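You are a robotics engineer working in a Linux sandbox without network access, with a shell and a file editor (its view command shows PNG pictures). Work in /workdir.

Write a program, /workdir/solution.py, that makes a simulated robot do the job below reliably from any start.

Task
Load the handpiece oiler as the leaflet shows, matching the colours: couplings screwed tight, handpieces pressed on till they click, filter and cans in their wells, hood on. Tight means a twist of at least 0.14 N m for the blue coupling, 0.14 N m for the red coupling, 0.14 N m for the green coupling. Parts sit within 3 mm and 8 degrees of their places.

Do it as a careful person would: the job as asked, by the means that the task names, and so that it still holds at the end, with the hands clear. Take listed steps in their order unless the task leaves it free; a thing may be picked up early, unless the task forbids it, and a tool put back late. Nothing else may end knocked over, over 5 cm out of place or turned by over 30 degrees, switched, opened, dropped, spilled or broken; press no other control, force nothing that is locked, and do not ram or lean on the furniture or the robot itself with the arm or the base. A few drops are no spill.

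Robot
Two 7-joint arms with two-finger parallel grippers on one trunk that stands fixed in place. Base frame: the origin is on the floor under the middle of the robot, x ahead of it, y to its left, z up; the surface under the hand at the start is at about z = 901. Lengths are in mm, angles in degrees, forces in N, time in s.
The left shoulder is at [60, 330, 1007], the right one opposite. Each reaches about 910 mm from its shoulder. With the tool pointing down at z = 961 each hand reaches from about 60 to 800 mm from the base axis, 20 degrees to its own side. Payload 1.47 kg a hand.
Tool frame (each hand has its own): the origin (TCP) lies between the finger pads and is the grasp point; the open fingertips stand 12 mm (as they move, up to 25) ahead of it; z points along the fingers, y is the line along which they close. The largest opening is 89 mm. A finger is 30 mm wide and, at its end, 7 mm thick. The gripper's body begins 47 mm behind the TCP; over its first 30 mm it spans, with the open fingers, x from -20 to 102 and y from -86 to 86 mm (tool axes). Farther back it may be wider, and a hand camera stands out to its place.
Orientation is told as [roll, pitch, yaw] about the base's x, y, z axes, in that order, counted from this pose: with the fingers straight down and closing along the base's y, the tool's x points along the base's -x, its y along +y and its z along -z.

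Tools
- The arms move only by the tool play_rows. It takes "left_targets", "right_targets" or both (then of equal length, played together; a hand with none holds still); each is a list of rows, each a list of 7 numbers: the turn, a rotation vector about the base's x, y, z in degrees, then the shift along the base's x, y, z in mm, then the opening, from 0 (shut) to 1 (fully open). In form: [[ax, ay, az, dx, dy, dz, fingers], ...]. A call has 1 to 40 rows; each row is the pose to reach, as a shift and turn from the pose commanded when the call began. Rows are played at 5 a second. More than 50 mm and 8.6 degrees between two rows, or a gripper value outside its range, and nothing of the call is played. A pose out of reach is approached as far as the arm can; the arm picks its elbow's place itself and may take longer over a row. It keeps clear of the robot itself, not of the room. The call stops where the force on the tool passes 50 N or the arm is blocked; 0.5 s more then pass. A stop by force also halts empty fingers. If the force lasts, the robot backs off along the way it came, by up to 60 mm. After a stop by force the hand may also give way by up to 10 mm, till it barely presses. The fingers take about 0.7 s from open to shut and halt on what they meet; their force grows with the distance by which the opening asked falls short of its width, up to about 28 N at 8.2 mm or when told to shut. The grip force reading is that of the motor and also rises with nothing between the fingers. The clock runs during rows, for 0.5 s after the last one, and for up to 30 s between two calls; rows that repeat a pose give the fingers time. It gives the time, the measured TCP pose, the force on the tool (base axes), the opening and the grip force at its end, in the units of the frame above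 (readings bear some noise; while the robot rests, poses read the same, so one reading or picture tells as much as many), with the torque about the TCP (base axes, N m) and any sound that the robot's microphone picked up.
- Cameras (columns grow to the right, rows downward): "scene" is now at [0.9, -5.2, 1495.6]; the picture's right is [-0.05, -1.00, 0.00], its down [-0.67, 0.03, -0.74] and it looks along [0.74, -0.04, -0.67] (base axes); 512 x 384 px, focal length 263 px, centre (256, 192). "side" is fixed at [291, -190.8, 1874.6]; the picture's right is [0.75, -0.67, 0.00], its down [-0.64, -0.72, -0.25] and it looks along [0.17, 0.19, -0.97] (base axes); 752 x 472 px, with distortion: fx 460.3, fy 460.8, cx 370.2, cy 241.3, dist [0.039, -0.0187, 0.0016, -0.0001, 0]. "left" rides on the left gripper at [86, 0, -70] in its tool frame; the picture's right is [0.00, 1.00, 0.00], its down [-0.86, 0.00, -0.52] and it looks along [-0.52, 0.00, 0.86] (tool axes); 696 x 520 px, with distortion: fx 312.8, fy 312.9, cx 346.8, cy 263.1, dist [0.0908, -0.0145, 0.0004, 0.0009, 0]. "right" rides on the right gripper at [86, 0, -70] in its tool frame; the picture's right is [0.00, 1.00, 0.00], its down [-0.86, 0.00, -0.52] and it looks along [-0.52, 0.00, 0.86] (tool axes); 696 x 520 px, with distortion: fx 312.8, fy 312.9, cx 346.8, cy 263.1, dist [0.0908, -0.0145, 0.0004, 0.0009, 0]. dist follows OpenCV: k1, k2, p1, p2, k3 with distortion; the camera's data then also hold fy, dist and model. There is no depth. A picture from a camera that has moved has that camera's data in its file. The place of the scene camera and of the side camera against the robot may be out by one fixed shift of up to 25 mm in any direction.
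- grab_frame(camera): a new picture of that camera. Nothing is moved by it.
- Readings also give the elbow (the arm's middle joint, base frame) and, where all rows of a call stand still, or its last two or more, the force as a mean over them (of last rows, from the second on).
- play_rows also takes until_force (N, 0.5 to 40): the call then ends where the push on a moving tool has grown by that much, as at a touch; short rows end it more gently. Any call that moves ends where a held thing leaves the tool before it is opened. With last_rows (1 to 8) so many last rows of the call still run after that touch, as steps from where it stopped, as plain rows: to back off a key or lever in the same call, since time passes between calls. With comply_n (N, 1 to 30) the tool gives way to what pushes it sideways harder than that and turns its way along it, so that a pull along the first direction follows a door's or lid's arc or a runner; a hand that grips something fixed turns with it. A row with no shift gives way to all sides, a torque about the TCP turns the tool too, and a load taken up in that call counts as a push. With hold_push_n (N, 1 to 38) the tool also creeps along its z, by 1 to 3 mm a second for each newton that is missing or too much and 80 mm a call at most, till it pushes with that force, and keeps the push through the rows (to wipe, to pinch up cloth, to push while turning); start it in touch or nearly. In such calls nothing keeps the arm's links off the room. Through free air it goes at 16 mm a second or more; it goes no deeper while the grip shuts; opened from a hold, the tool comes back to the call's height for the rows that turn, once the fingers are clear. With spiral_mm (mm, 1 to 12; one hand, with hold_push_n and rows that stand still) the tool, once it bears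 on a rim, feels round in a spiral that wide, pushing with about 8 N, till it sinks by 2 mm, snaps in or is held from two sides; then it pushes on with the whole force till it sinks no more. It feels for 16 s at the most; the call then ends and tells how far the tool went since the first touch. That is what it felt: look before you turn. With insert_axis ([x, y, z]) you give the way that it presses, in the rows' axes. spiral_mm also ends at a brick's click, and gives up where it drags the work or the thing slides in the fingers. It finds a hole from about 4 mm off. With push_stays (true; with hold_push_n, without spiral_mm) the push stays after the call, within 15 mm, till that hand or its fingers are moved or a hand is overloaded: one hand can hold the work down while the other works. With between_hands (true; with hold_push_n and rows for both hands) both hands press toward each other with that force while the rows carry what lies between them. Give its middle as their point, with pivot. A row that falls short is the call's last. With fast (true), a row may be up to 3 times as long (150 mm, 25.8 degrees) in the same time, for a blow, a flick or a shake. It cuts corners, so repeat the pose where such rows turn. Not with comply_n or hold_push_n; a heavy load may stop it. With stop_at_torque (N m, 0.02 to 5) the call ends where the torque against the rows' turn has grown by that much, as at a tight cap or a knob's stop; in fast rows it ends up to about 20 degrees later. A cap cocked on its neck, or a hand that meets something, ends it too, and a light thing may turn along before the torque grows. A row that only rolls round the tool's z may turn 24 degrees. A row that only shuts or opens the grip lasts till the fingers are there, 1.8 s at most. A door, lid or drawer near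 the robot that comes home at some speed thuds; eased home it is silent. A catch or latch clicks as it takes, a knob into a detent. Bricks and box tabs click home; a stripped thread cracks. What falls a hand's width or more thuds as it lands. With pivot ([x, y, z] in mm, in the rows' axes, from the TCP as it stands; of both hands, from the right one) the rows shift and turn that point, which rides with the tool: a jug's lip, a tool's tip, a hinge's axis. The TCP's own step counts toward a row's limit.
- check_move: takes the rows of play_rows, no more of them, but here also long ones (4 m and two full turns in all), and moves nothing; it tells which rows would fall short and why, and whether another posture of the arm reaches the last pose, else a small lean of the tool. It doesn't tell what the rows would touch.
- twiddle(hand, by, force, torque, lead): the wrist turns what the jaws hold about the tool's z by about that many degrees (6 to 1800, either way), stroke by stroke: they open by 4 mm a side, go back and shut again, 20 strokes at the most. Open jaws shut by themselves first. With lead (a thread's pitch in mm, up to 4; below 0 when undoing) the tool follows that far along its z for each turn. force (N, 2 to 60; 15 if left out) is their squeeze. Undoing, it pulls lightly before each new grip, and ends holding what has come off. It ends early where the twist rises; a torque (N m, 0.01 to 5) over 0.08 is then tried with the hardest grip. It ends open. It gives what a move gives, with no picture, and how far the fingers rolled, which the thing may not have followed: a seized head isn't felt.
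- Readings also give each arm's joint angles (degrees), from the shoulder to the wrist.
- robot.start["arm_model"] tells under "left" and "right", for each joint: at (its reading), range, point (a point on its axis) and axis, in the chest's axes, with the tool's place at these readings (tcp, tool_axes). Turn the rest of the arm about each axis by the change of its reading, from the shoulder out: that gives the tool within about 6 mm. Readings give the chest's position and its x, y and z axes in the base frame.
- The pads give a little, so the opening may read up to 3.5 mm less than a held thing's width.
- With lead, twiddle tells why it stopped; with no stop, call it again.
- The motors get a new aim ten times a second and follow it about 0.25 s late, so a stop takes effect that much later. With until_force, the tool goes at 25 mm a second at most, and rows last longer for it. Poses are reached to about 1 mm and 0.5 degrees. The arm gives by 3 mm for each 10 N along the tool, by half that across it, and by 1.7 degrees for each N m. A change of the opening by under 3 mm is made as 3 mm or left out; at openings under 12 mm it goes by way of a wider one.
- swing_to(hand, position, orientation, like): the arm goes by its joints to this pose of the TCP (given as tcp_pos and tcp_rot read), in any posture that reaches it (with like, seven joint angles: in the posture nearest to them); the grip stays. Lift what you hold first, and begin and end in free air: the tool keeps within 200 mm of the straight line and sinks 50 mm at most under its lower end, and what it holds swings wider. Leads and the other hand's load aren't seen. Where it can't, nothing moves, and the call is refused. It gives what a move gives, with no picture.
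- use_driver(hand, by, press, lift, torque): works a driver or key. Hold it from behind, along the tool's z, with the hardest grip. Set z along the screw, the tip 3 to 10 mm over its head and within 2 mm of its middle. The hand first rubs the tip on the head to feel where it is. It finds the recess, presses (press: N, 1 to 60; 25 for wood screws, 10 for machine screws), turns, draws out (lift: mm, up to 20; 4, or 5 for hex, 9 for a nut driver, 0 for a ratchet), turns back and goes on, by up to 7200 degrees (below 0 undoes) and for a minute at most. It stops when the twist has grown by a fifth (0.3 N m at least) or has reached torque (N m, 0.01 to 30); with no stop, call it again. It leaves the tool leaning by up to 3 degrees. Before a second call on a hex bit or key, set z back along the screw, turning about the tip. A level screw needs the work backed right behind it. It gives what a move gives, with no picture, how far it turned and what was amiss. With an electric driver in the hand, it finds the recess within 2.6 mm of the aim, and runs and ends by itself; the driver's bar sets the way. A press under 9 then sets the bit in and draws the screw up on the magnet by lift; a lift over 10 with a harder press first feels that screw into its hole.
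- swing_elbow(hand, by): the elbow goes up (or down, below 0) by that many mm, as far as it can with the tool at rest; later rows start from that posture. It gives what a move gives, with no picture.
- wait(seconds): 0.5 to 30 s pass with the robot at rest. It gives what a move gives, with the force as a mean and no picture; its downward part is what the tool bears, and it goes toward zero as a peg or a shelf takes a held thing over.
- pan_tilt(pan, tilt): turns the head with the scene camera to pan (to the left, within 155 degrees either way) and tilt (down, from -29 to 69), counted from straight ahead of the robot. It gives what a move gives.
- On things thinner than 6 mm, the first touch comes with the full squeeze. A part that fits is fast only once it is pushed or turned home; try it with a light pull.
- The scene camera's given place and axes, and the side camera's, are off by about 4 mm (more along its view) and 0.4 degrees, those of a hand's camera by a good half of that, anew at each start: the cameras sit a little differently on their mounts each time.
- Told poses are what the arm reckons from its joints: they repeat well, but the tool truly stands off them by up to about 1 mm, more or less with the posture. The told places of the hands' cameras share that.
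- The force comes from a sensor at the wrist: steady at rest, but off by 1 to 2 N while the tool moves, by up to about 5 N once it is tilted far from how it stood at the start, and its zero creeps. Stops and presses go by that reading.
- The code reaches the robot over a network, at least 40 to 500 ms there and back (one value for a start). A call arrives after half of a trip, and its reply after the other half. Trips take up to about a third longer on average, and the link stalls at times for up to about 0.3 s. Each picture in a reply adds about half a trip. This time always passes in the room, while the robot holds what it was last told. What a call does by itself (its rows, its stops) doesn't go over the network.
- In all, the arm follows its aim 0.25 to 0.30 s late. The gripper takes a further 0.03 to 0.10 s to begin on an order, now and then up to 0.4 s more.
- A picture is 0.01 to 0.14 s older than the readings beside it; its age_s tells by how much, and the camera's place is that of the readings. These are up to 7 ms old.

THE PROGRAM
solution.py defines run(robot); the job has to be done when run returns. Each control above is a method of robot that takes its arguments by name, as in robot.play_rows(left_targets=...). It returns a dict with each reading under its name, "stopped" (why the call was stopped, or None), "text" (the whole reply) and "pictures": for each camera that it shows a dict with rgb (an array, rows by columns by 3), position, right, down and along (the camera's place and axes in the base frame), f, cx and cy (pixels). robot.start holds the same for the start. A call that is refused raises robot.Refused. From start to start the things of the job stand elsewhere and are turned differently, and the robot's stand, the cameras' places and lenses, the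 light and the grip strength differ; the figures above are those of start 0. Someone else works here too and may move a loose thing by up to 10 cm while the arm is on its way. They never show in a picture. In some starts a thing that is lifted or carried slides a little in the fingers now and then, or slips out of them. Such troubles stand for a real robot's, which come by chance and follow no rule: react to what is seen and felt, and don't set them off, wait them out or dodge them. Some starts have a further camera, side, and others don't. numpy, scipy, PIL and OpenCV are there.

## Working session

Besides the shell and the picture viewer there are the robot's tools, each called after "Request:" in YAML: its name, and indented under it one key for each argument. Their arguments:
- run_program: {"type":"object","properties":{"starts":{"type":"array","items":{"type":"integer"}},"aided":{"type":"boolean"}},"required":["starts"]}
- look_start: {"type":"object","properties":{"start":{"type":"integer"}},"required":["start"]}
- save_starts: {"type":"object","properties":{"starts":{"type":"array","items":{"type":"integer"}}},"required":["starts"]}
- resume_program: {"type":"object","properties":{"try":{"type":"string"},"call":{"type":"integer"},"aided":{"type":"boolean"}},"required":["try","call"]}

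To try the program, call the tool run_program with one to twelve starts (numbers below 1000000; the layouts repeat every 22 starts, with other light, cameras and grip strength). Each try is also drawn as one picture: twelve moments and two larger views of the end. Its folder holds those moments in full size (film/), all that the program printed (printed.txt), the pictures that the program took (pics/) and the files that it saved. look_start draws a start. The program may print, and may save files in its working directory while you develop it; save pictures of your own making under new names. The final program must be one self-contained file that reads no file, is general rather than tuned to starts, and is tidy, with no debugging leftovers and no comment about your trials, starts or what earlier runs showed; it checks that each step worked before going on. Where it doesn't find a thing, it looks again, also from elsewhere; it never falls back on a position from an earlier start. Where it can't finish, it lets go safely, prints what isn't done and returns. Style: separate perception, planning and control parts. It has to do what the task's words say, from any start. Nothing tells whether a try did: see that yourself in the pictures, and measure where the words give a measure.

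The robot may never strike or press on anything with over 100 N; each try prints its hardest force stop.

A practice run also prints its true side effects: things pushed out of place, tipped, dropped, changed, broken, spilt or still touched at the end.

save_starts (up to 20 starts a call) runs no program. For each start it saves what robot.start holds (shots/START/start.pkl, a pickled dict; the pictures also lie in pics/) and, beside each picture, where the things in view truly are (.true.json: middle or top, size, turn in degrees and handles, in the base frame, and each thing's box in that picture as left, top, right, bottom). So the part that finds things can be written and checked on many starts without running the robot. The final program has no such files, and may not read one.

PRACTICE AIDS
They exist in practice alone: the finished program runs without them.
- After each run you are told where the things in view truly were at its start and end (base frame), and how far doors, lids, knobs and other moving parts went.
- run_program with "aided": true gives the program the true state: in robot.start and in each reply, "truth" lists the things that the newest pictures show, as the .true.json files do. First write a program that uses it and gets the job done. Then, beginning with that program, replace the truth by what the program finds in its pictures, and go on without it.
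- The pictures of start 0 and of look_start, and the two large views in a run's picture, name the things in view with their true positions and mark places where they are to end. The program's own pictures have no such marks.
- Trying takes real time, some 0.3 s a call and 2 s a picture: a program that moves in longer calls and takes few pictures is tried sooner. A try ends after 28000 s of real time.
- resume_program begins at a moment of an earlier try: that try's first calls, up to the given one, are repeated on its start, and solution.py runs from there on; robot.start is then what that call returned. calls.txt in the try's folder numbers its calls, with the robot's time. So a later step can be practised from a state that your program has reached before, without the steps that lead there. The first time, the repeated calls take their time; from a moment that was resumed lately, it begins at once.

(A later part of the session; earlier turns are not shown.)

```bash
cd /workdir && wc -l src/*.py dev/* && cat src/a_geom.py src/b_shapes.py
```

```text
   144 src/a_geom.py
   212 src/b_shapes.py
   191 src/c_view.py
    43 src/d_calib.py
   321 src/e_find.py
   194 src/f_room.py
   110 src/p_kin.py
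   414 src/q_plan.py
   191 src/r_control.py
   347 src/s_job.py
    83 dev/ba.py
    22 dev/base0.py
    82 dev/base1.py
     3 dev/build.sh
    22 dev/data.py
     6 dev/ed.py
    10 dev/fails.py
    99 dev/harness.py
     5 dev/hp.py
     3 dev/lg.sh
     7 dev/limit.py
     1 dev/mk.sh
    19 dev/mont.py
    12 dev/moved.py
    11 dev/only_a.py
     9 dev/only_look.py
    56 dev/rec.py
     8 dev/rect.py
    23 dev/t_find.py
    29 dev/t_held.py
    50 dev/t_perc.py
    37 dev/t_plan.py
    10 dev/t_seat.py
     2 dev/tr.sh
    25 dev/truth.py
  2801 total
"""Loads the handpiece oiler: couplings, handpieces, filter, cans and hood, in the leaflet's order.

Lengths are in mm, angles in degrees, and poses are in the robot's base frame unless named otherwise.
"""
import itertools
from contextlib import contextmanager, suppress
from dataclasses import dataclass, replace
from functools import cached_property, lru_cache, partial

import cv2
import numpy as np
from scipy import ndimage
from scipy.optimize import least_squares
from scipy.sparse.csgraph import dijkstra
from scipy.spatial.transform import Rotation
from scipy.stats import theilslopes

# ======================================================================================
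# Geometry
# ======================================================================================

X, Y, UP = np.eye(3)


def unit(v):
    v = np.asarray(v, float)
    return v / np.maximum(np.linalg.norm(v, axis=-1, keepdims=True), 1e-12)


def norm(v):
    return float(np.linalg.norm(v))


def level(v):
    """The horizontal part of a vector."""
    return np.array([v[0], v[1], 0.0])


def heading(degrees):
    return np.array([np.cos(np.radians(degrees)), np.sin(np.radians(degrees)), 0.0])


def azimuth(v):
    return float(np.degrees(np.arctan2(v[1], v[0])))


def wrap(degrees, period=360.0):
    return (degrees + period / 2) % period - period / 2


def angle_between(a, b):
    return float(np.degrees(np.arccos(np.clip(unit(a) @ unit(b), -1, 1))))


def turn(rotvec):
    """Rotation matrix of a rotation vector given in degrees."""
    return Rotation.from_rotvec(np.asarray(rotvec, float), degrees=True).as_matrix()


def turn_of(matrix):
    return Rotation.from_matrix(matrix).as_rotvec(degrees=True)


def turn_onto(a, b):
    """The least rotation that takes direction a to direction b."""
    across = np.cross(a, b)
    if norm(across) < 1e-9:
        across = axes_along(a)[:, 0]
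    return turn(unit(across) * angle_between(a, b))


def axes_along(z, x=None):
    """Right-handed axes with the given z, and x as near to the hint as it can be."""
    z = unit(z)
    if x is None or norm(np.cross(z, x)) < 1e-6:
        x = X if abs(z[0]) < 0.8 else Y
    y = unit(np.cross(z, x))
    return np.column_stack([np.cross(y, z), y, z])


class Pose:
    """A rigid frame: origin p and axes as the columns of R."""

    def __init__(self, p=(0, 0, 0), R=np.eye(3)):
        self.p = np.array(p, float)
        self.R = np.array(R, float)

    def __matmul__(self, other):
        return Pose(self.p + self.R @ other.p, self.R @ other.R)

    def inv(self):
        return Pose(-self.R.T @ self.p, self.R.T)

    def at(self, points):
        return np.asarray(points, float) @ self.R.T + self.p

    def local(self, points):
        return (np.asarray(points, float) - self.p) @ self.R

    def shifted(self, by):
        return Pose(self.p + by, self.R)

    def turned(self, rotvec, about=None):
        about = self.p if about is None else about
        R = turn(rotvec)
        return Pose(about + R @ (self.p - about), R @ self.R)

    def towards(self, other, share):
        return Pose(self.p + share * (other.p - self.p), turn(share * turn_of(other.R @ self.R.T)) @ self.R)

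    def angle_to(self, other):
        return norm(turn_of(other.R @ self.R.T))

    @property
    def x(self):
        return self.R[:, 0]

    @property
    def y(self):
        return self.R[:, 1]

    @property
    def z(self):
        return self.R[:, 2]


TOOL_AT_ZERO = np.diag([-1.0, 1.0, -1.0])


def tool_axes(roll_pitch_yaw):
    return Rotation.from_euler("xyz", roll_pitch_yaw, degrees=True).as_matrix() @ TOOL_AT_ZERO


def tool_angles(R):
    return Rotation.from_matrix(R @ TOOL_AT_ZERO).as_euler("xyz", degrees=True)


def tool_down(camera_side, lean=0.0):
    """Tool axes with the camera toward an azimuth; a positive lean swings the fingers toward that side."""
    x = heading(camera_side)
    R = axes_along(-UP, x)
    return turn(R[:, 1] * lean) @ R


# ======================================================================================
# The shapes of the things (at scale 1; the scale is measured on the oiler) and of the hand
# ======================================================================================

@dataclass(frozen=True, eq=False)
class Round:
    """A cylinder or cone about the z axis of a frame."""
    colour: str
    low: float
    high: float
    radius: float
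    top_radius: float = 0.0
    frame: Pose = Pose()

    def scaled(self, s):
        return type(self)(self.colour, s * self.low, s * self.high, s * self.radius, s * self.top_radius,
                          Pose(s * self.frame.p, self.frame.R))

    @property
    def middle(self):
        return self.frame.at((self.low + self.high) / 2 * UP)

    @property
    def bounds(self):
        r = max(self.radius, self.top_radius)
        return (-r, -r, self.low), (r, r, self.high)

    def radius_at(self, z):
        return np.interp(z, [self.low, self.high], [self.radius, self.top_radius]) if self.top_radius else self.radius

    def ring(self, z, count):
        a = np.linspace(0, 2 * np.pi, count, endpoint=False)
        r = self.radius_at(z)
        return self.frame.at(np.column_stack([r * np.cos(a), r * np.sin(a), np.full(count, z)]))

    def corners(self, count=48):
        return np.vstack([self.ring(self.low, count), self.ring(self.high, count)])

    def skin(self, spacing=12.0):
        """Points all over the surface."""
        levels = np.linspace(self.low, self.high, int((self.high - self.low) / spacing) + 2)
        return np.vstack([self.ring(z, 12) for z in levels])

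    def distance(self, points):
        p = self.frame.local(points)
        out = np.hypot(p[..., 0], p[..., 1]) - self.radius_at(p[..., 2])
        over = np.abs(p[..., 2] - (self.high + self.low) / 2) - (self.high - self.low) / 2
        return np.hypot(np.maximum(out, 0), np.maximum(over, 0)) + np.minimum(np.maximum(out, over), 0)


class Band(Round):
    """A cylinder about a thing's own axis whose ends are covered, so that only its side shows its colour."""


def rod(colour, start, end, radius, end_radius=0.0):
    along = np.subtract(end, start)
    return Round(colour, 0, norm(along), radius, end_radius, Pose(start, axes_along(along)))


@dataclass(frozen=True, eq=False)
class Box:
    colour: str
    low: tuple
    high: tuple
    frame = Pose()

    def scaled(self, s):
        return Box(self.colour, tuple(s * v for v in self.low), tuple(s * v for v in self.high))

    @property
    def middle(self):
        return np.add(self.low, self.high) / 2

    @property
    def bounds(self):
        return self.low, self.high

    def corners(self, count=None):
        return np.array(list(itertools.product(*zip(self.low, self.high))), float)

    def skin(self, spacing=12.0):
        """Points all over the surface."""
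        lines = [np.linspace(a, b, int((b - a) / spacing) + 2) for a, b in zip(self.low, self.high)]
        points = np.array(list(itertools.product(*lines)))
        return points[self.distance(points) > -1e-6]

    def distance(self, points):
        x, y, z = np.moveaxis(np.abs(points - self.middle) - np.subtract(self.high, self.low) / 2, -1, 0)
        outside = np.sqrt(np.maximum(x, 0) ** 2 + np.maximum(y, 0) ** 2 + np.maximum(z, 0) ** 2)
        return outside + np.minimum(np.maximum(np.maximum(x, y), z), 0)


@dataclass(eq=False)
class Thing:
    """A rigid thing made of convex solids."""
    name: str
    solids: list
    pose: Pose = None
    margin: float = 1.5  # how much farther than usual the robot keeps off it

    def distance(self, points):
        local = self.pose.local(points)
        return np.min([s.distance(local) for s in self.solids], 0)


@dataclass(eq=False)
class Part(Thing):
    """A thing to be loaded. Its frame has the origin in the middle of its foot and z upward."""
    kind: str = ""
    seat: Pose = None           # where it belongs, in the oiler's frame
    entry: float = 0.0          # how high over the seat its foot meets the stud, spigot or rim that guides it
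    rest: float = 0.0           # how high over the seat it stays until it is screwed or pressed home
    width: float = 0.0          # between the fingers
    shank: tuple = ()           # the stretch of its axis that the fingers may hold
    finger_heights: tuple = ()  # heights over its foot down to which the fingers may reach
    lost: bool = True           # not seen at its pose, which then only tells where it last was
    done: bool = False

    @property
    def key(self):
        """The solid by whose colour the part is known."""
        return self.solids[0]

    @property
    def colour(self):
        return self.key.colour

    @property
    def marks(self):
        return [s for s in self.solids if s.colour == self.colour]

    @property
    def height(self):
        return max(s.corners(8)[:, 2].max() for s in self.solids)

    @property
    def centre(self):
        return self.pose.at(np.mean([s.middle for s in self.marks], 0))


# The oiler's frame: origin under its middle on the board, x toward the wells, y to the left.
STUD_X, WELL_X, DECK_Z, PLATE_Z = -38.0, 52.0, 38.0, 45.1
STUD_Y = {"blue": 58.0, "red": 0.0, "green": -58.0}
WELL_Y = {"yellow": 64.0, "teal": 0.0, "purple": -64.0}
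STUD_HEIGHT, COLLAR_HEIGHT, CAN_WELL_DEPTH, FILTER_WELL_DEPTH = 10.0, 16.0, 24.2, 17.3
BOARD_THICKNESS, PEG_BASE, LEAFLET_LEAN = 7.7, 4.0, 20.0
STUDS = {colour: Pose([STUD_X, y, PLATE_Z]) for colour, y in STUD_Y.items()}
WELLS = {colour: Pose([WELL_X, y, DECK_Z]) for colour, y in WELL_Y.items()}
OILER_MARKS = ([Round(colour, -0.01, 0, 17.85, 0, stud) for colour, stud in STUDS.items()]
               + [Round(colour, 0, CAN_WELL_DEPTH, 26.7, 0, WELLS[colour]) for colour in ("yellow", "purple")]
               + [Round("teal", 0, FILTER_WELL_DEPTH, 19.3, 0, WELLS["teal"])])
OILER_BODY = ([Box("white", (-88, -102, 0), (88, 102, DECK_Z)), Box("steel", (-65, -87, DECK_Z), (-11, 87, PLATE_Z))]
              + [Round("steel", 0, STUD_HEIGHT, 4, 0, stud) for stud in STUDS.values()])
CROWN = np.array([3.5, 0.0, 96.0])  # the highest point of a handpiece's head


def make_parts(scale):
    """The loose parts in the leaflet's order."""
    def part(name, kind, seat, solids, entry, rest, width, shank, finger_heights):
        return Part(name, [s.scaled(scale) for s in solids], kind=kind, seat=Pose(scale * seat.p), entry=scale * entry,
                    rest=rest, width=scale * width, shank=scale * np.array(shank),
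                    finger_heights=scale * np.array(finger_heights))

    def coupling(colour):
        solids = [Round(colour, 0, COLLAR_HEIGHT, 12.8), Round("steel", COLLAR_HEIGHT, 35, 4.8)]
        return part(f"{colour} coupling", "coupling", STUDS[colour], solids, entry=STUD_HEIGHT, rest=3.5,
                    width=25.8, shank=(0, COLLAR_HEIGHT), finger_heights=(-6.5, -1.5, 2.2, 10))

    def handpiece(colour):
        solids = [Band(colour, 4, 15, 10), Round("steel", 0, 4, 10), Round("steel", 15, 38, 10),
                  Round("steel", 38, 57, 10, 8.2), Round("steel", 57, 67, 8.2, 6.3),
                  rod("steel", (0, 0, 67), (6.3, 0, 88), 5.9, 3.7), rod("steel", (1.7, 0, 92.5), (16, 0, 88.5), 4.1)]
        return part(f"{colour} handpiece", "handpiece", STUDS[colour].shifted(COLLAR_HEIGHT * UP), solids, entry=19,
                    rest=1.7, width=20, shank=(0, 44), finger_heights=(12, 20, 27, 33))

    def can(name, colour):
        solids = [Band(colour, 4, 42.5, 22.6), Band(colour, 78, 95, 22.6), Round("white", 42.5, 78, 22.6),
                  Round("steel", 0, 4, 22.4), Round("steel", 95, 104, 22.4, 20.3), Round("steel", 104, 110, 20.3, 12),
                  Round("steel", 110, 115, 12)]
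        return part(name, "can", WELLS[colour], solids, entry=CAN_WELL_DEPTH, rest=0, width=44.8, shank=(0, 95),
                    finger_heights=(38, 52, 66, 78))

    mist_filter = part("mist filter", "filter", WELLS["teal"],
                       [Round("teal", 44, 55.6, 14.9), Round("cream", 6, 44, 14.4), Round("black", 0, 6, 15)],
                       entry=FILTER_WELL_DEPTH, rest=0, width=30, shank=(0, 56), finger_heights=(14, 24, 33, 42))
    hood = part("splash hood", "hood", Pose([STUD_X, 0, DECK_Z]),
                [Box("teal", (-7, -23.2, 130.5), (7, 23.2, 148.3)), Box("smoky", (-30, -90, 0), (30, 90, 131))],
                entry=PLATE_Z - DECK_Z, rest=0, width=47, shank=(131, 149), finger_heights=(133.5,))
    return ([coupling(c) for c in STUDS] + [handpiece(c) for c in STUDS]
            + [mist_filter, can("cleaner can", "purple"), can("oil can", "yellow"), hood])


WIDEST_GAP, PAD_HALF_WIDTH, PAD_LENGTH = 88.8, 14.6, 37.0
PALM = [Box("white", (-27, -51, -85), (27, 51, -47)), Box("white", (-38, -50, -150), (38, 50, -85)),
        Box("black", (-54, -17, -118), (-30, 17, -80)), rod("black", (101, 0, -91), (85, 0, -68), 16),
        rod("black", (36, 0, -123), (86, 0, -91), 8), Round("white", -178, -150, 54), Round("white", -285, -178, 40)]


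def fingertip(gap):
    """How far the fingertips stand ahead of the TCP: they swing on links of 55 mm."""
    return np.sqrt(55.0 ** 2 - (gap / 2 - 8.94) ** 2) - 30.04


def finger_boxes(gap):
    """The two fingers, and then their knuckles and links, in the tool frame."""
    y, z = gap / 2, fingertip(gap)
    one_side = [((-15, y, z - 39), (15, y + 8, z)), ((-12, y - 4, z - 54), (12, y + 19, z - 39)),
                ((-12, y - 12, z - 70), (12, y + 34, z - 51)), ((-8, y + 10, z - 95), (8, min(y + 50, 86), z - 63))]
    return [box for a, b in one_side
            for box in (Box("black", a, b), Box("black", (a[0], -b[1], a[2]), (b[0], -a[1], b[2])))]
```

```bash
cd /workdir && cat src/s_job.py
```

```text
TIGHT_TORQUE = 0.2  # N m; 0.14 is asked for, the rest allows for the sensor's error
TOUCH_FORCE, BUMP_FORCE, PRESS_FORCE = 4.0, 8.0, 43.0
SURVEY_POSES = ((400, 330, 45), (400, 70, 45), (540, 70, 35), (540, 330, 35))  # ahead, outward, lean


class Job:
    """The whole job, step by step."""

    def __init__(self, robot):
        self.link = Link(robot)
        self.hands = {side: Hand(self.link, side) for side in ("left", "right")}
        self.room = self.planner = None
        self.alarms = []  # places from which parts seemed to have gone

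    # ---- Getting about

    def other(self, hand):
        return next(h for h in self.hands.values() if h is not hand)

    def way_to(self, hand, joints):
        if not self.room:
            return [joints]
        things = self.room.things(hand.load) + [self.other(hand).as_thing()]
        keep_up = hand.load_in_tool.z if hand.load and hand.load.kind == "hood" else None
        return route(hand.arm, hand.joints, joints, hand.clouds(), things, keep_up)

    def go(self, hand, pose, joints=None, opening=None):
        """Takes a hand to a pose, round whatever stands in the way."""
        joints = hand.arm.solve(pose.p, pose.R)[0][0] if joints is None else joints
        opening = hand.opening if opening is None else opening
        hand.set_opening(min(opening, hand.opening))
        if norm(pose.p - hand.aim.p) > 2 or pose.angle_to(hand.aim) > 2:
            way = self.way_to(hand, joints)
            if way is None:
                raise NoWay(f"the {hand.side} hand has no free way")
            for stopover in way[:-1]:
                hand.swing(hand.arm.pose(stopover), stopover)
            hand.swing(pose, joints)
        hand.set_opening(opening)

    def park(self, hand):
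        self.go(hand, hand.home)

    def working_hand(self, side):
        """This hand, with the other one out of its way."""
        self.park(self.other(self.hands[side]))
        return self.hands[side]

    def nearest_hand(self, point):
        return self.working_hand("left" if point[1] > 0 else "right")

    @contextmanager
    def hovering(self, hold):
        """Brings a hand before a hold, and afterwards back there unless it has taken a part."""
        hand = self.working_hand(hold.side)
        self.go(hand, hold.back, hold.back_joints, hold.opening)
        try:
            yield hand
        finally:
            if not hand.load:
                hand.set_opening(hold.opening)
                hand.move(Pose(hand.aim.p + hold.back.p - hold.pose.p, hand.aim.R)
                          if hand.aim.p[2] < hold.pose.p[2] + 8 else Pose(hold.back.p, hand.aim.R))

    # ---- Looking

    def overview(self):
        """Views of the whole workplace from above."""
        views = []
        for side in self.hands:
            hand, own = self.working_hand(side), []
            for ahead, outward, lean in SURVEY_POSES:
                self.go(hand, Pose([ahead, outward * hand.outward, 1170], tool_down(0, lean)), opening=WIDEST_GAP)
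                own.append(hand.look())
            if not self.room:
                hand.calibrate(own)
            views += own
        return views

    def survey(self):
        """Finds the oiler and the loose parts, wherever they are by now."""
        room, views = self.room, self.overview()
        oiler = find_oiler(room.sights(views, room.oiler) if room else [Sight(view, []) for view in views], SURFACE_Z)
        if not (oiler or room):
            raise Trouble("the oiler isn't in sight")
        if not room:
            self.room = Room(views, *oiler)
            self.planner = Planner(self.room, {side: hand.arm for side, hand in self.hands.items()})
        elif oiler:
            room.move_oiler(oiler[0])
        for part in self.room.loose():
            part.lost = True
        self.room.find_lost(views)
        for point in self.room.hiding_places(views):
            if self.room.lost():
                self.room.find_lost(self.look_at(self.nearest_hand(point), [point], (10, 50)))
        if not room:
            self.room.add_pegs()

    def look_at(self, hand, points, slopes, subject=None, count=2):
        """Close views of some points from different sides."""
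        views = []
        for _ in range(count):
            things = self.room.things() + [self.other(hand).as_thing()]
            eyes = [view.camera.p for view in views]
            for pose, joints in viewpoints(hand.arm, hand.joints, hand.mount, np.array(points), slopes, eyes, things, subject):
                with suppress(NoWay):
                    self.go(hand, pose, joints, WIDEST_GAP)
                    views.append(hand.look())
                    break
        return views

    def anchor(self, views, also=()):
        """Corrects these views' cameras by the oiler, so that what they show is measured against it."""
        if not sum(anchor(sight, self.room.oiler) for sight in self.room.sights(views, self.room.oiler, also)):
            raise Trouble("the oiler isn't where it was")

    def check_others(self, views, part):
        """Makes sure that the parts round this one have not been moved. Each raises the alarm once at one place."""
        for other in self.room.moved(views):
            if other is not part and not any(norm(other.centre - place) < 10 for place in self.alarms):
                self.alarms.append(other.centre)
                raise Trouble(f"the {other.name} isn't where it was")

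    def locate(self, part):
        """Measures a resting part's pose from close by."""
        if part.lost:
            self.room.mistaken.clear()
            raise Trouble(f"the {part.name} is nowhere in sight")
        seated = self.room.at_seat(part)
        upright_band = isinstance(part.key, Band) and part.pose.z[2] > 0.8
        slopes = (42, 65) if seated else (35, 60) if upright_band else (20, 52)
        hand = self.nearest_hand(part.centre)
        if part.kind == "handpiece":
            head = part.pose.at(part.solids[-1].middle)
            views = (self.look_at(hand, [part.centre, head], slopes, part) + self.look_at(hand, [head], (10, 35), part))
        else:
            views = self.look_at(hand, [part.centre, part.pose.at(part.marks[-1].middle)], slopes, part)
        if seated:
            self.anchor(views)
        self.room.update(part, views)
        if part.lost:
            self.room.mistaken.append((part, part.centre))
            raise Trouble(f"the {part.name} isn't where it was")
        self.check_others(views, part)

    def locate_load(self, hand):
        """Measures how a hand holds its part, with its own camera and the other hand's."""
        part, arm = hand.load, [hand.as_thing()]
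        views, own = self.look_at(self.other(hand), [part.pose.at(8 * UP)], (40, 70), part), hand.look()
        if self.room.oiler.distance(part.pose.p) < 60:
            for sight in self.room.sights(views, self.room.oiler, arm) + self.room.sights([own], self.room.oiler):
                anchor(sight, self.room.oiler)
        tool = own.camera @ hand.mount.inv()
        part.pose = part.pose.shifted(-tool.local(part.pose.at(part.height / 2 * UP))[1] * tool.y)
        pose, sureness = find_held(self.room.sights(views, part, arm) + self.room.sights([own], part), part, tool)
        if sureness < SURE:
            raise Trouble(f"the {part.name} can't be made out between the fingers")
        part.pose, hand.load_in_tool = pose, hand.pose.inv() @ pose

    def corrected(self, hand, pose):
        """A pose at the oiler as this hand has to aim for it, by where its own camera sees the oiler from here."""
        view = hand.look()
        told = view.camera
        self.anchor([view])
        return Pose((told @ view.camera.inv()).at(pose.p), pose.R)

    # ---- Moving parts

    @staticmethod
    def approach(hand, pose, part):
        """Brings the open fingers round a part; they may touch down a little early."""
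        free_force = hand.force
        hand.move(pose, 4, until_force=TOUCH_FORCE)
        hand.ease_off(free_force)
        if norm(hand.pose.p - pose.p) > 4.5:
            raise Trouble(f"the fingers met something on their way to the {part.name}")

    def take(self, part, hold):
        with self.hovering(hold) as hand:
            views = [hand.look()]
            shift = self.room.shift_of(part, views)
            if shift is None:
                raise Trouble(f"the {part.name} isn't where it was")
            self.check_others(views, part)
            part.pose = part.pose.shifted(shift)
            self.approach(hand, hold.pose.shifted(shift), part)
            hand.grip(part, hold.width)
        if not hand.move(hand.aim.shifted(hold.lifted.p - hold.pose.p), 6):
            raise Trouble(f"the {part.name} doesn't come free")
        return hand

    def line_up(self, hand, goal):
        """Brings the held part to a pose in free air, by what the cameras see."""
        part = hand.load
        for _ in range(4):
            self.locate_load(hand)
            R = goal.R if part.kind in ("handpiece", "hood") else turn_onto(part.pose.z, goal.z) @ part.pose.R
            tilt = part.pose.angle_to(Pose(R=R))
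            tool = Pose(goal.p, R) @ hand.load_in_tool.inv()
            if tilt > 5 and not self.planner.can_set_down(hand.side, part, tool, goal):
                raise Trouble(f"the {part.name} has slid too far in the fingers")
            small = norm(goal.p - part.pose.p) < 8 and tilt < 5
            if not hand.move(tool, 4, until_force=BUMP_FORCE):
                raise Trouble(f"the {part.name} met something")
            if small:
                return
        raise Trouble(f"the {part.name} doesn't keep still in the fingers")

    def set_down(self, hand, hold, goal, entry):
        """Lowers the held part to a pose, through a guide of this depth, and lets go of it."""
        part = hand.load
        self.go(hand, hold.lifted, hold.lifted_joints)
        hover = entry + 12

        def short_of_goal():
            return part.pose.p[2] - goal.p[2] > 2.5

        try:
            hand.move(hold.pose.shifted(hover * UP), 5, until_force=TOUCH_FORCE)
            for _ in range(3):
                if goal.z[2] > 0.9:
                    self.line_up(hand, goal.shifted(hover * UP))
                above, free_force = hand.aim, hand.force
                hand.move(above.shifted(-(hover + 3) * UP), 1.2, until_force=TOUCH_FORCE)
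                if entry and short_of_goal():
                    hand.feel_for_hole(3, 8)
                hand.ease_off(free_force)
                if not (entry and short_of_goal()):
                    break
                hand.move(above, 5)
            else:
                raise Trouble(f"the {part.name} doesn't go into its place")
            hand.let_go(hold.opening)
        finally:
            self.park(self.other(hand))
            hand.move(hand.aim.shifted((hold.lifted if hand.load else hold.back).p - hold.pose.p))

    def advance(self, part):
        """Moves a part to its seat, or does what has to come before that."""
        self.locate(part)
        if self.room.at_seat(part):
            return
        move = self.planner.next_move(part)
        if move and move.part is not part:
            self.locate(move.part)
            move = self.planner.move_away([move.part], part.centre)
        if not move:
            raise Trouble(f"there is no way to get hold of the {part.name}")
        goal = move.leave.pose @ move.take.pose.inv() @ move.part.pose
        hand = self.take(move.part, move.take)
        self.set_down(hand, move.leave, goal, part.entry - part.rest if move.to_seat else 0)

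    # ---- Fastening

    def screw_tight(self, coupling):
        hold, stroke = self.planner.screwing_hold(coupling)
        if not hold:
            raise Trouble(f"there is no room to turn the {coupling.name}")
        with self.hovering(hold) as hand:
            start = self.corrected(hand, hold.pose)
            for _ in range(2400 // stroke):
                if not hand.move(start, 5, until_force=BUMP_FORCE):
                    raise Trouble(f"the fingers met something at the {coupling.name}")
                if hand.screw(stroke, TIGHT_TORQUE):
                    return
                hand.roll(turn_of(hold.pose.R @ hand.aim.R.T) @ hand.aim.z)
        raise Trouble(f"the {coupling.name} doesn't get tight")

    def press_home(self, handpiece):
        hold = self.planner.pressing_hold(handpiece)
        if not hold:
            raise Trouble(f"there is no room to press on the {handpiece.name}")
        with self.hovering(hold) as hand:
            crown = self.corrected(hand, hold.pose)
            if hand.move(crown.shifted(6 * unit(hold.pose.p - hold.back.p)), 2, until_force=TOUCH_FORCE):
                raise Trouble(f"the fingers missed the {handpiece.name}")
            hand.press(PRESS_FORCE)

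    def swivel(self, handpiece):
        """Turns a handpiece on its coupling so that its head points the right way."""
        twist = np.clip(self.room.twist_of(handpiece), -60, 60)
        hold = self.planner.swivelling_hold(handpiece, -twist)
        if not hold:
            raise Trouble(f"there is no room to turn the {handpiece.name}")
        with self.hovering(hold) as hand:
            self.approach(hand, self.corrected(hand, hold.pose), handpiece)
            hand.set_opening(0)
            hand.roll(twist)
            handpiece.pose = handpiece.pose.turned(-twist * UP)

    def load(self, part):
        clicks = self.link.clicks
        for _ in range(10):
            try:
                if not self.room.at_seat(part):
                    self.advance(part)
                if self.room.at_seat(part):
                    if part.kind == "coupling":
                        self.screw_tight(part)
                    elif part.kind == "handpiece" and self.link.clicks == clicks:
                        self.press_home(part)
                        if self.link.clicks == clicks:
                            raise Trouble(f"the {part.name} didn't click")
                    self.locate(part)
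                    for _ in range(3):
                        if part.kind == "handpiece" and abs(self.room.twist_of(part)) > 4:
                            self.swivel(part)
                            self.locate(part)
                    part.done = self.room.is_home(part)
                    if part.done:
                        return
                    raise Trouble(f"the {part.name} doesn't sit right")
            except Trouble as trouble:
                print(f"Trouble: {trouble}.")
                self.recover()
                self.survey()
        raise Trouble(f"the {part.name} can't be loaded")

    def recover(self):
        """Frees the hands of what they hold."""
        for hand in self.hands.values():
            if hand.load:
                part = hand.load
                hold = self.planner.put_aside(hand.side, part, hand.pose)
                if hold:
                    self.go(hand, hold.lifted, hold.lifted_joints)
                hand.move(hand.aim.shifted((self.room.table.pose.p[2] - hand.aim.p[2]) * UP), 2, until_force=TOUCH_FORCE)
                hand.let_go(min(hand.gap + 20, WIDEST_GAP))
                hand.move(hand.aim.shifted((part.height + 20) * unit(UP - hand.aim.z)))

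    def do(self):
        for hand in self.hands.values():
            self.park(hand)
        self.survey()
        for part in self.room.parts:
            self.load(part)
        for hand in self.hands.values():
            self.park(hand)


def run(robot):
    job = Job(robot)
    try:
        job.do()
    except Trouble as trouble:
        print(f"Giving up: {trouble}.")
```

```bash
cd /workdir && cat src/c_view.py src/d_calib.py
```

```text
# ======================================================================================
# Perception
# ======================================================================================

# Hue, its spread, and the least and greatest saturation.
HUES = {"red": (0, 14, 0.40, 2), "yellow": (45, 12, 0.45, 2), "green": (140, 20, 0.34, 2),
        "teal": (187, 14, 0.21, 0.62), "blue": (220, 11, 0.42, 2), "purple": (275, 18, 0.28, 2),
        "cream": (33, 22, 0.065, 0.3), "cloth": (192, 16, 0.36, 2)}


def ramp(value, low, high):
    return np.clip((value - low) / (high - low), 0, 1)


class View:
    """One picture with its camera."""

    def __init__(self, picture):
        self.told = self.camera = Pose(picture["position"], axes_along(picture["along"], picture["right"]))
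        self.focal = np.array([picture["f"], picture.get("fy", picture["f"])])
        self.centre = np.array([picture["cx"], picture["cy"]])
        self.lens = np.array(picture.get("dist", np.zeros(5)), float)
        self.rgb = self._balanced(cv2.GaussianBlur(np.asarray(picture["rgb"], np.float32), (0, 0), 0.6))
        self.hsv = cv2.cvtColor(cv2.GaussianBlur(self.rgb, (0, 0), 0.6), cv2.COLOR_RGB2HSV)
        self.grey = self.rgb.mean(2)
        self.size = np.array(self.rgb.shape[1::-1])
        self.open = np.ones(self.rgb.shape[:2], np.float32)
        self._shares = {}

    @staticmethod
    def _balanced(rgb):
        """Takes out the colour cast, judged by the bright, greyish parts of the picture."""
        sample = rgb[::6, ::6].reshape(-1, 3) + 1
        light = sample.mean(1)
        tint = sample / light[:, None]
        plain = (np.ptp(tint, axis=1) < 0.4) & (sample.max(1) < 250) & (light >= np.median(light))
        return rgb / np.median(tint[plain], 0).astype(np.float32) if plain.sum() > 200 else rgb

    def pixels(self, rays):
        """Pixels of points given in the camera's own frame."""
        x, y = np.moveaxis(np.clip(rays[..., :2] / np.maximum(rays[..., 2:], 1e-3), -1.9, 1.9), -1, 0)
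        k1, k2, p1, p2, k3 = self.lens
        r2 = np.minimum(x * x + y * y, 3.6)
        gain = 1 + r2 * (k1 + r2 * (k2 + r2 * k3))
        bent = np.stack([x * gain + 2 * p1 * x * y + p2 * (r2 + 2 * x * x),
                         y * gain + p1 * (r2 + 2 * y * y) + 2 * p2 * x * y], -1)
        return bent * self.focal + self.centre

    def project(self, points):
        return self.pixels(self.camera.local(points))

    def rays(self, pixels):
        K = np.array([[self.focal[0], 0, self.centre[0]], [0, self.focal[1], self.centre[1]], [0, 0, 1]])
        flat = cv2.undistortPoints(np.asarray(pixels, float).reshape(-1, 1, 2), K, self.lens)[:, 0]
        return unit(np.column_stack([flat, np.ones(len(flat))]) @ self.camera.R.T)

    def on_level(self, pixels, z):
        rays = self.rays(pixels)
        return self.camera.p + rays * ((z - self.camera.p[2]) / np.minimum(rays[:, 2:], -1e-3))

    def share(self, colour):
        """How surely each pixel has this colour, from 0 to 1."""
        if colour not in self._shares:
            hue, spread, least, most = HUES[colour]
            h, s, v = cv2.split(self.hsv)
            self._shares[colour] = (ramp(np.abs(wrap(h - hue)), spread + 6, spread - 2) * ramp(s * v, 3, 8)
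                                    * ramp(s, 0.78 * least, 1.22 * least) * ramp(s, most, 0.8 * most)).astype(np.float32)
        return self._shares[colour]

    def ride_on(self, tool, mount, gap):
        """Makes this a hand camera's view: sets its true place and blanks out the hand."""
        self.camera = tool @ mount
        self.open[:] = 1
        for box in finger_boxes(gap) + [Box("white", (-27, -86, -62), (27, 86, -46))]:
            self.open[self.covered_by(tool.at(box.corners()), 3)] = 0

    def covered_by(self, corners, grown):
        """Rows and columns of the pixels within so many pixels of a convex solid's outline."""
        seen = self.camera.local(corners)
        hull = cv2.convexHull(np.round(self.pixels(seen)).astype(np.int32))
        low, high = (np.clip(edge, 0, self.size) for edge in (hull.min((0, 1)) - grown, hull.max((0, 1)) + grown + 1))
        mask = np.zeros((high - low)[::-1], np.uint8)
        if mask.size and (seen[:, 2] > 5).all():
            hull = (hull - low).astype(np.int32)
            cv2.polylines(cv2.fillConvexPoly(mask, hull, 1), [hull], True, 1, 2 * grown)
        return rows + low[1], columns + low[0]

    @cached_property
    def pixel_rays(self):
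        """The ray through each pixel, in the camera's own frame."""
        columns, rows = np.meshgrid(*((np.arange(60) + 0.5) * n / 60 - 0.5 for n in self.size))
        rays = self.rays(np.dstack([columns, rows])) @ self.camera.R
        return cv2.resize(rays.reshape(60, 60, 3).astype(np.float32), tuple(self.size))


class Sight:
    """A view with how far it sees past some things, and where those show a given colour."""

    def __init__(self, view, things, colour=None):
        self.view, self.depth, self.alike = view, 1e4 * view.open, np.zeros_like(view.open)
        for thing in things:
            for solid in opaque(thing):
                at = view.covered_by(thing.pose.at(solid.corners(16)), 2 if solid.colour == colour else 1)
                eye = (thing.pose @ solid.frame).inv() @ view.camera
                rays = eye.R.astype(np.float32) @ view.pixel_rays[at].T + 1e-7
                low, high = np.float32(solid.bounds - eye.p)[..., None]
                self.depth[at] = np.minimum(self.depth[at], np.minimum(low / rays, high / rays).max(0) + 5)
                self.alike[at] += solid.colour == colour

    def sees(self, points, solid=None):
        """The pixels of points, and whether each is in sight and, if it is on a solid's outline, stands out there."""
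        pixels = self.view.project(points)
        seen = sample(self.depth, np.round(pixels)) > np.linalg.norm(points - self.view.camera.p, axis=-1)
        if solid and not isinstance(solid, Band):
            seen &= sample(self.alike, pixels) == 0
        return pixels, seen


def coloured(thing):
    return [s for s in thing.solids if s.colour in HUES]


def opaque(thing):
    return [s for s in thing.solids if s.colour != "clear"]


def sample(image, pixels, outside=0.0):
    """Values of a picture at pixels of any array shape."""
    pixels = np.asarray(pixels, np.float32)
    flat = pixels.reshape(-1, 2)
    grid = np.resize(flat, (len(flat) // 1024 + 1, 1024, 2))
    values = cv2.remap(image, grid, None, cv2.INTER_LINEAR, borderValue=(outside,) * 3)
    return values.reshape(-1, *image.shape[2:])[:len(flat)].reshape(pixels.shape[:-1] + image.shape[2:])


def front_arcs(band, eyes, shares):
    """For each eye: points at z = 0 on the side of a band that faces it, at shares (-1 to 1) of the way to its flanks."""
    half = np.arccos(np.minimum(band.radius / np.hypot(eyes[:, 0], eyes[:, 1]), 0.999))
    angles = np.arctan2(eyes[:, 1], eyes[:, 0])[:, None] + np.outer(half, shares)
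    return band.radius * np.dstack([np.cos(angles), np.sin(angles), 0 * angles])


def outline(view, pose, solid, spacing=3.0):
    """Points (in the thing's frame) round what shows of a solid, and their outward normals in the picture."""
    corners = solid.corners()
    if isinstance(solid, Band):
        front = front_arcs(solid, pose.local([view.camera.p]), np.linspace(-1, 1, 24))[0]
        corners = np.vstack([front + solid.high * UP, front[::-1] + solid.low * UP])
    seen = view.camera.local(pose.at(corners))
    flat = (seen[:, :2] / np.maximum(seen[:, 2:], 20) * view.focal).astype(np.float32)
    order = np.arange(len(flat)) if isinstance(solid, Band) else cv2.convexHull(flat, returnPoints=False)[:, 0]
    loop = np.append(order, order[0])
    sides = np.diff(flat[loop], axis=0)
    run = np.append(0, np.cumsum(np.linalg.norm(sides, axis=1)))
    count = int(np.clip(run[-1] / spacing, 12, 90))
    at = (np.arange(count) + 0.5) / count * run[-1]
    points = np.column_stack([np.interp(at, run, c) for c in corners[loop].T])
    along = unit(sides[np.clip(np.searchsorted(run, at) - 1, 0, len(sides) - 1)])
    return points, np.column_stack([along[:, 1], -along[:, 0]])


def peak_of(steps, strength, merit):
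    """Per row: where the strength peaks, to a fraction of a step, at the peak of most merit; and that merit."""
    peaks = (strength >= np.roll(strength, 1, 1)) & (strength >= np.roll(strength, -1, 1))
    peaks[:, :2] = peaks[:, -2:] = False
    best = np.clip((merit * peaks).argmax(1), 2, len(steps) - 3)
    rows = np.arange(len(best))
    before, here, after = (strength[rows, best + k] for k in (-2, 0, 2))
    shift = np.clip((after - before) / np.maximum(2 * here - before - after, 1e-6), -1.5, 1.5)
    return steps[best] + shift * (steps[1] - steps[0]), (merit * peaks)[rows, best]


def edge_strength(view, lines):
    """How fast the colour changes along lines of pixels."""
    return np.linalg.norm(ndimage.gaussian_filter1d(sample(view.rgb, lines), 1.0, axis=-2, order=1), axis=-1)


def find_edges(view, pixels, normals, colour, reach):
    """Along each normal: how far off the border of the colour (any edge, for greys) lies, and whether there is one."""
    steps = np.arange(-reach - 2, reach + 2.01, 0.5)
    lines = pixels[:, None] + steps[:, None] * normals[:, None]
    strength = edge_strength(view, lines)
    merit = np.sqrt(strength) * np.exp(-0.5 * (steps / reach) ** 2)
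    if colour in HUES:
        share = sample(view.share(colour), lines)
        merit *= np.pad(np.maximum(share[:, :-8] - share[:, 8:], 0), ((0, 0), (4, 4))) ** 2
    offset, merit = peak_of(steps, strength, merit)
    return offset, (merit > (0.25 if colour in HUES else 1.2)) & ((lines > 1) & (lines < view.size - 2)).all((1, 2))


NOMINAL_MOUNT = Pose([85.7, 0, -70.2], axes_along([-0.5167, 0, 0.8562], Y))
FINGER_EDGES = (((14.55, 47.3, 10.89), (14.55, 50.8, 10.89), 5), ((14.55, 51.81, 9), (14.55, 51.81, -4), 12),
                ((14.55, 52.72, -9), (14.55, 52.72, -26), 12), ((10, 44.01, 10.61), (-10, 44.01, 10.61), 14),
                ((-14.34, 44.01, 7), (-14.34, 44.01, -22), 16), ((14.52, 44.01, 6), (14.52, 44.01, -22), 8),
                ((-10, 44.01, -26.35), (10, 44.01, -26.35), 8))


def find_mount(views):
    """Where a hand's camera truly sits in the tool frame, from the edges of the open fingers in its pictures.

    Gives the mount and the median misfit in pixels.
    """
    points = np.vstack([np.linspace(a, b, n) * [1, side, 1] for side in (-1, 1) for a, b, n in FINGER_EDGES])
    along = np.vstack([np.tile(unit(np.subtract(b, a)), (n, 1)) for _ in (-1, 1) for a, b, n in FINGER_EDGES])

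    def mount(change):
        return NOMINAL_MOUNT.turned(change[3:]).shifted(change[:3])

    def project(p, change=np.zeros(6)):
        return views[0].pixels(mount(change).local(p))

    pixels = project(points)
    normals = unit(project(points + along) - pixels)[:, ::-1] * [1, -1]
    steps = np.arange(-30, 30.1, 0.5)
    lines = pixels[:, None] + steps[:, None] * normals[:, None]
    strength = np.mean([np.sqrt(edge_strength(view, lines)) for view in views], 0)
    shifts = np.array(list(itertools.product(np.arange(-7.2, 7.3, 0.45), repeat=3)))
    shifts = shifts[np.linalg.norm(shifts, axis=1) < 8.5]
    merits = []
    for some in np.array_split(shifts, 20):
        offsets = ((project(points - some[:, None]) - pixels) * normals).sum(-1)
        index = np.clip(np.round((offsets - steps[0]) * 2).astype(int), 0, len(steps) - 1)
        merits.append(strength[np.arange(len(points)), index].mean(1))
    change = np.append(shifts[np.concatenate(merits).argmax()], np.zeros(3))
    for _ in range(2):
        near = ((project(points, change) - pixels) * normals).sum(1)
        found, _ = peak_of(steps, strength, strength * np.exp(-0.5 * ((steps - near[:, None]) / 1.5) ** 2))
        fit = least_squares(lambda c: np.append(((project(points, c) - pixels) * normals).sum(1) - found, c[3:] * 6),
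                            change, loss="soft_l1", f_scale=0.3)
        change = fit.x
    return mount(change), float(np.median(np.abs(fit.fun)))
```

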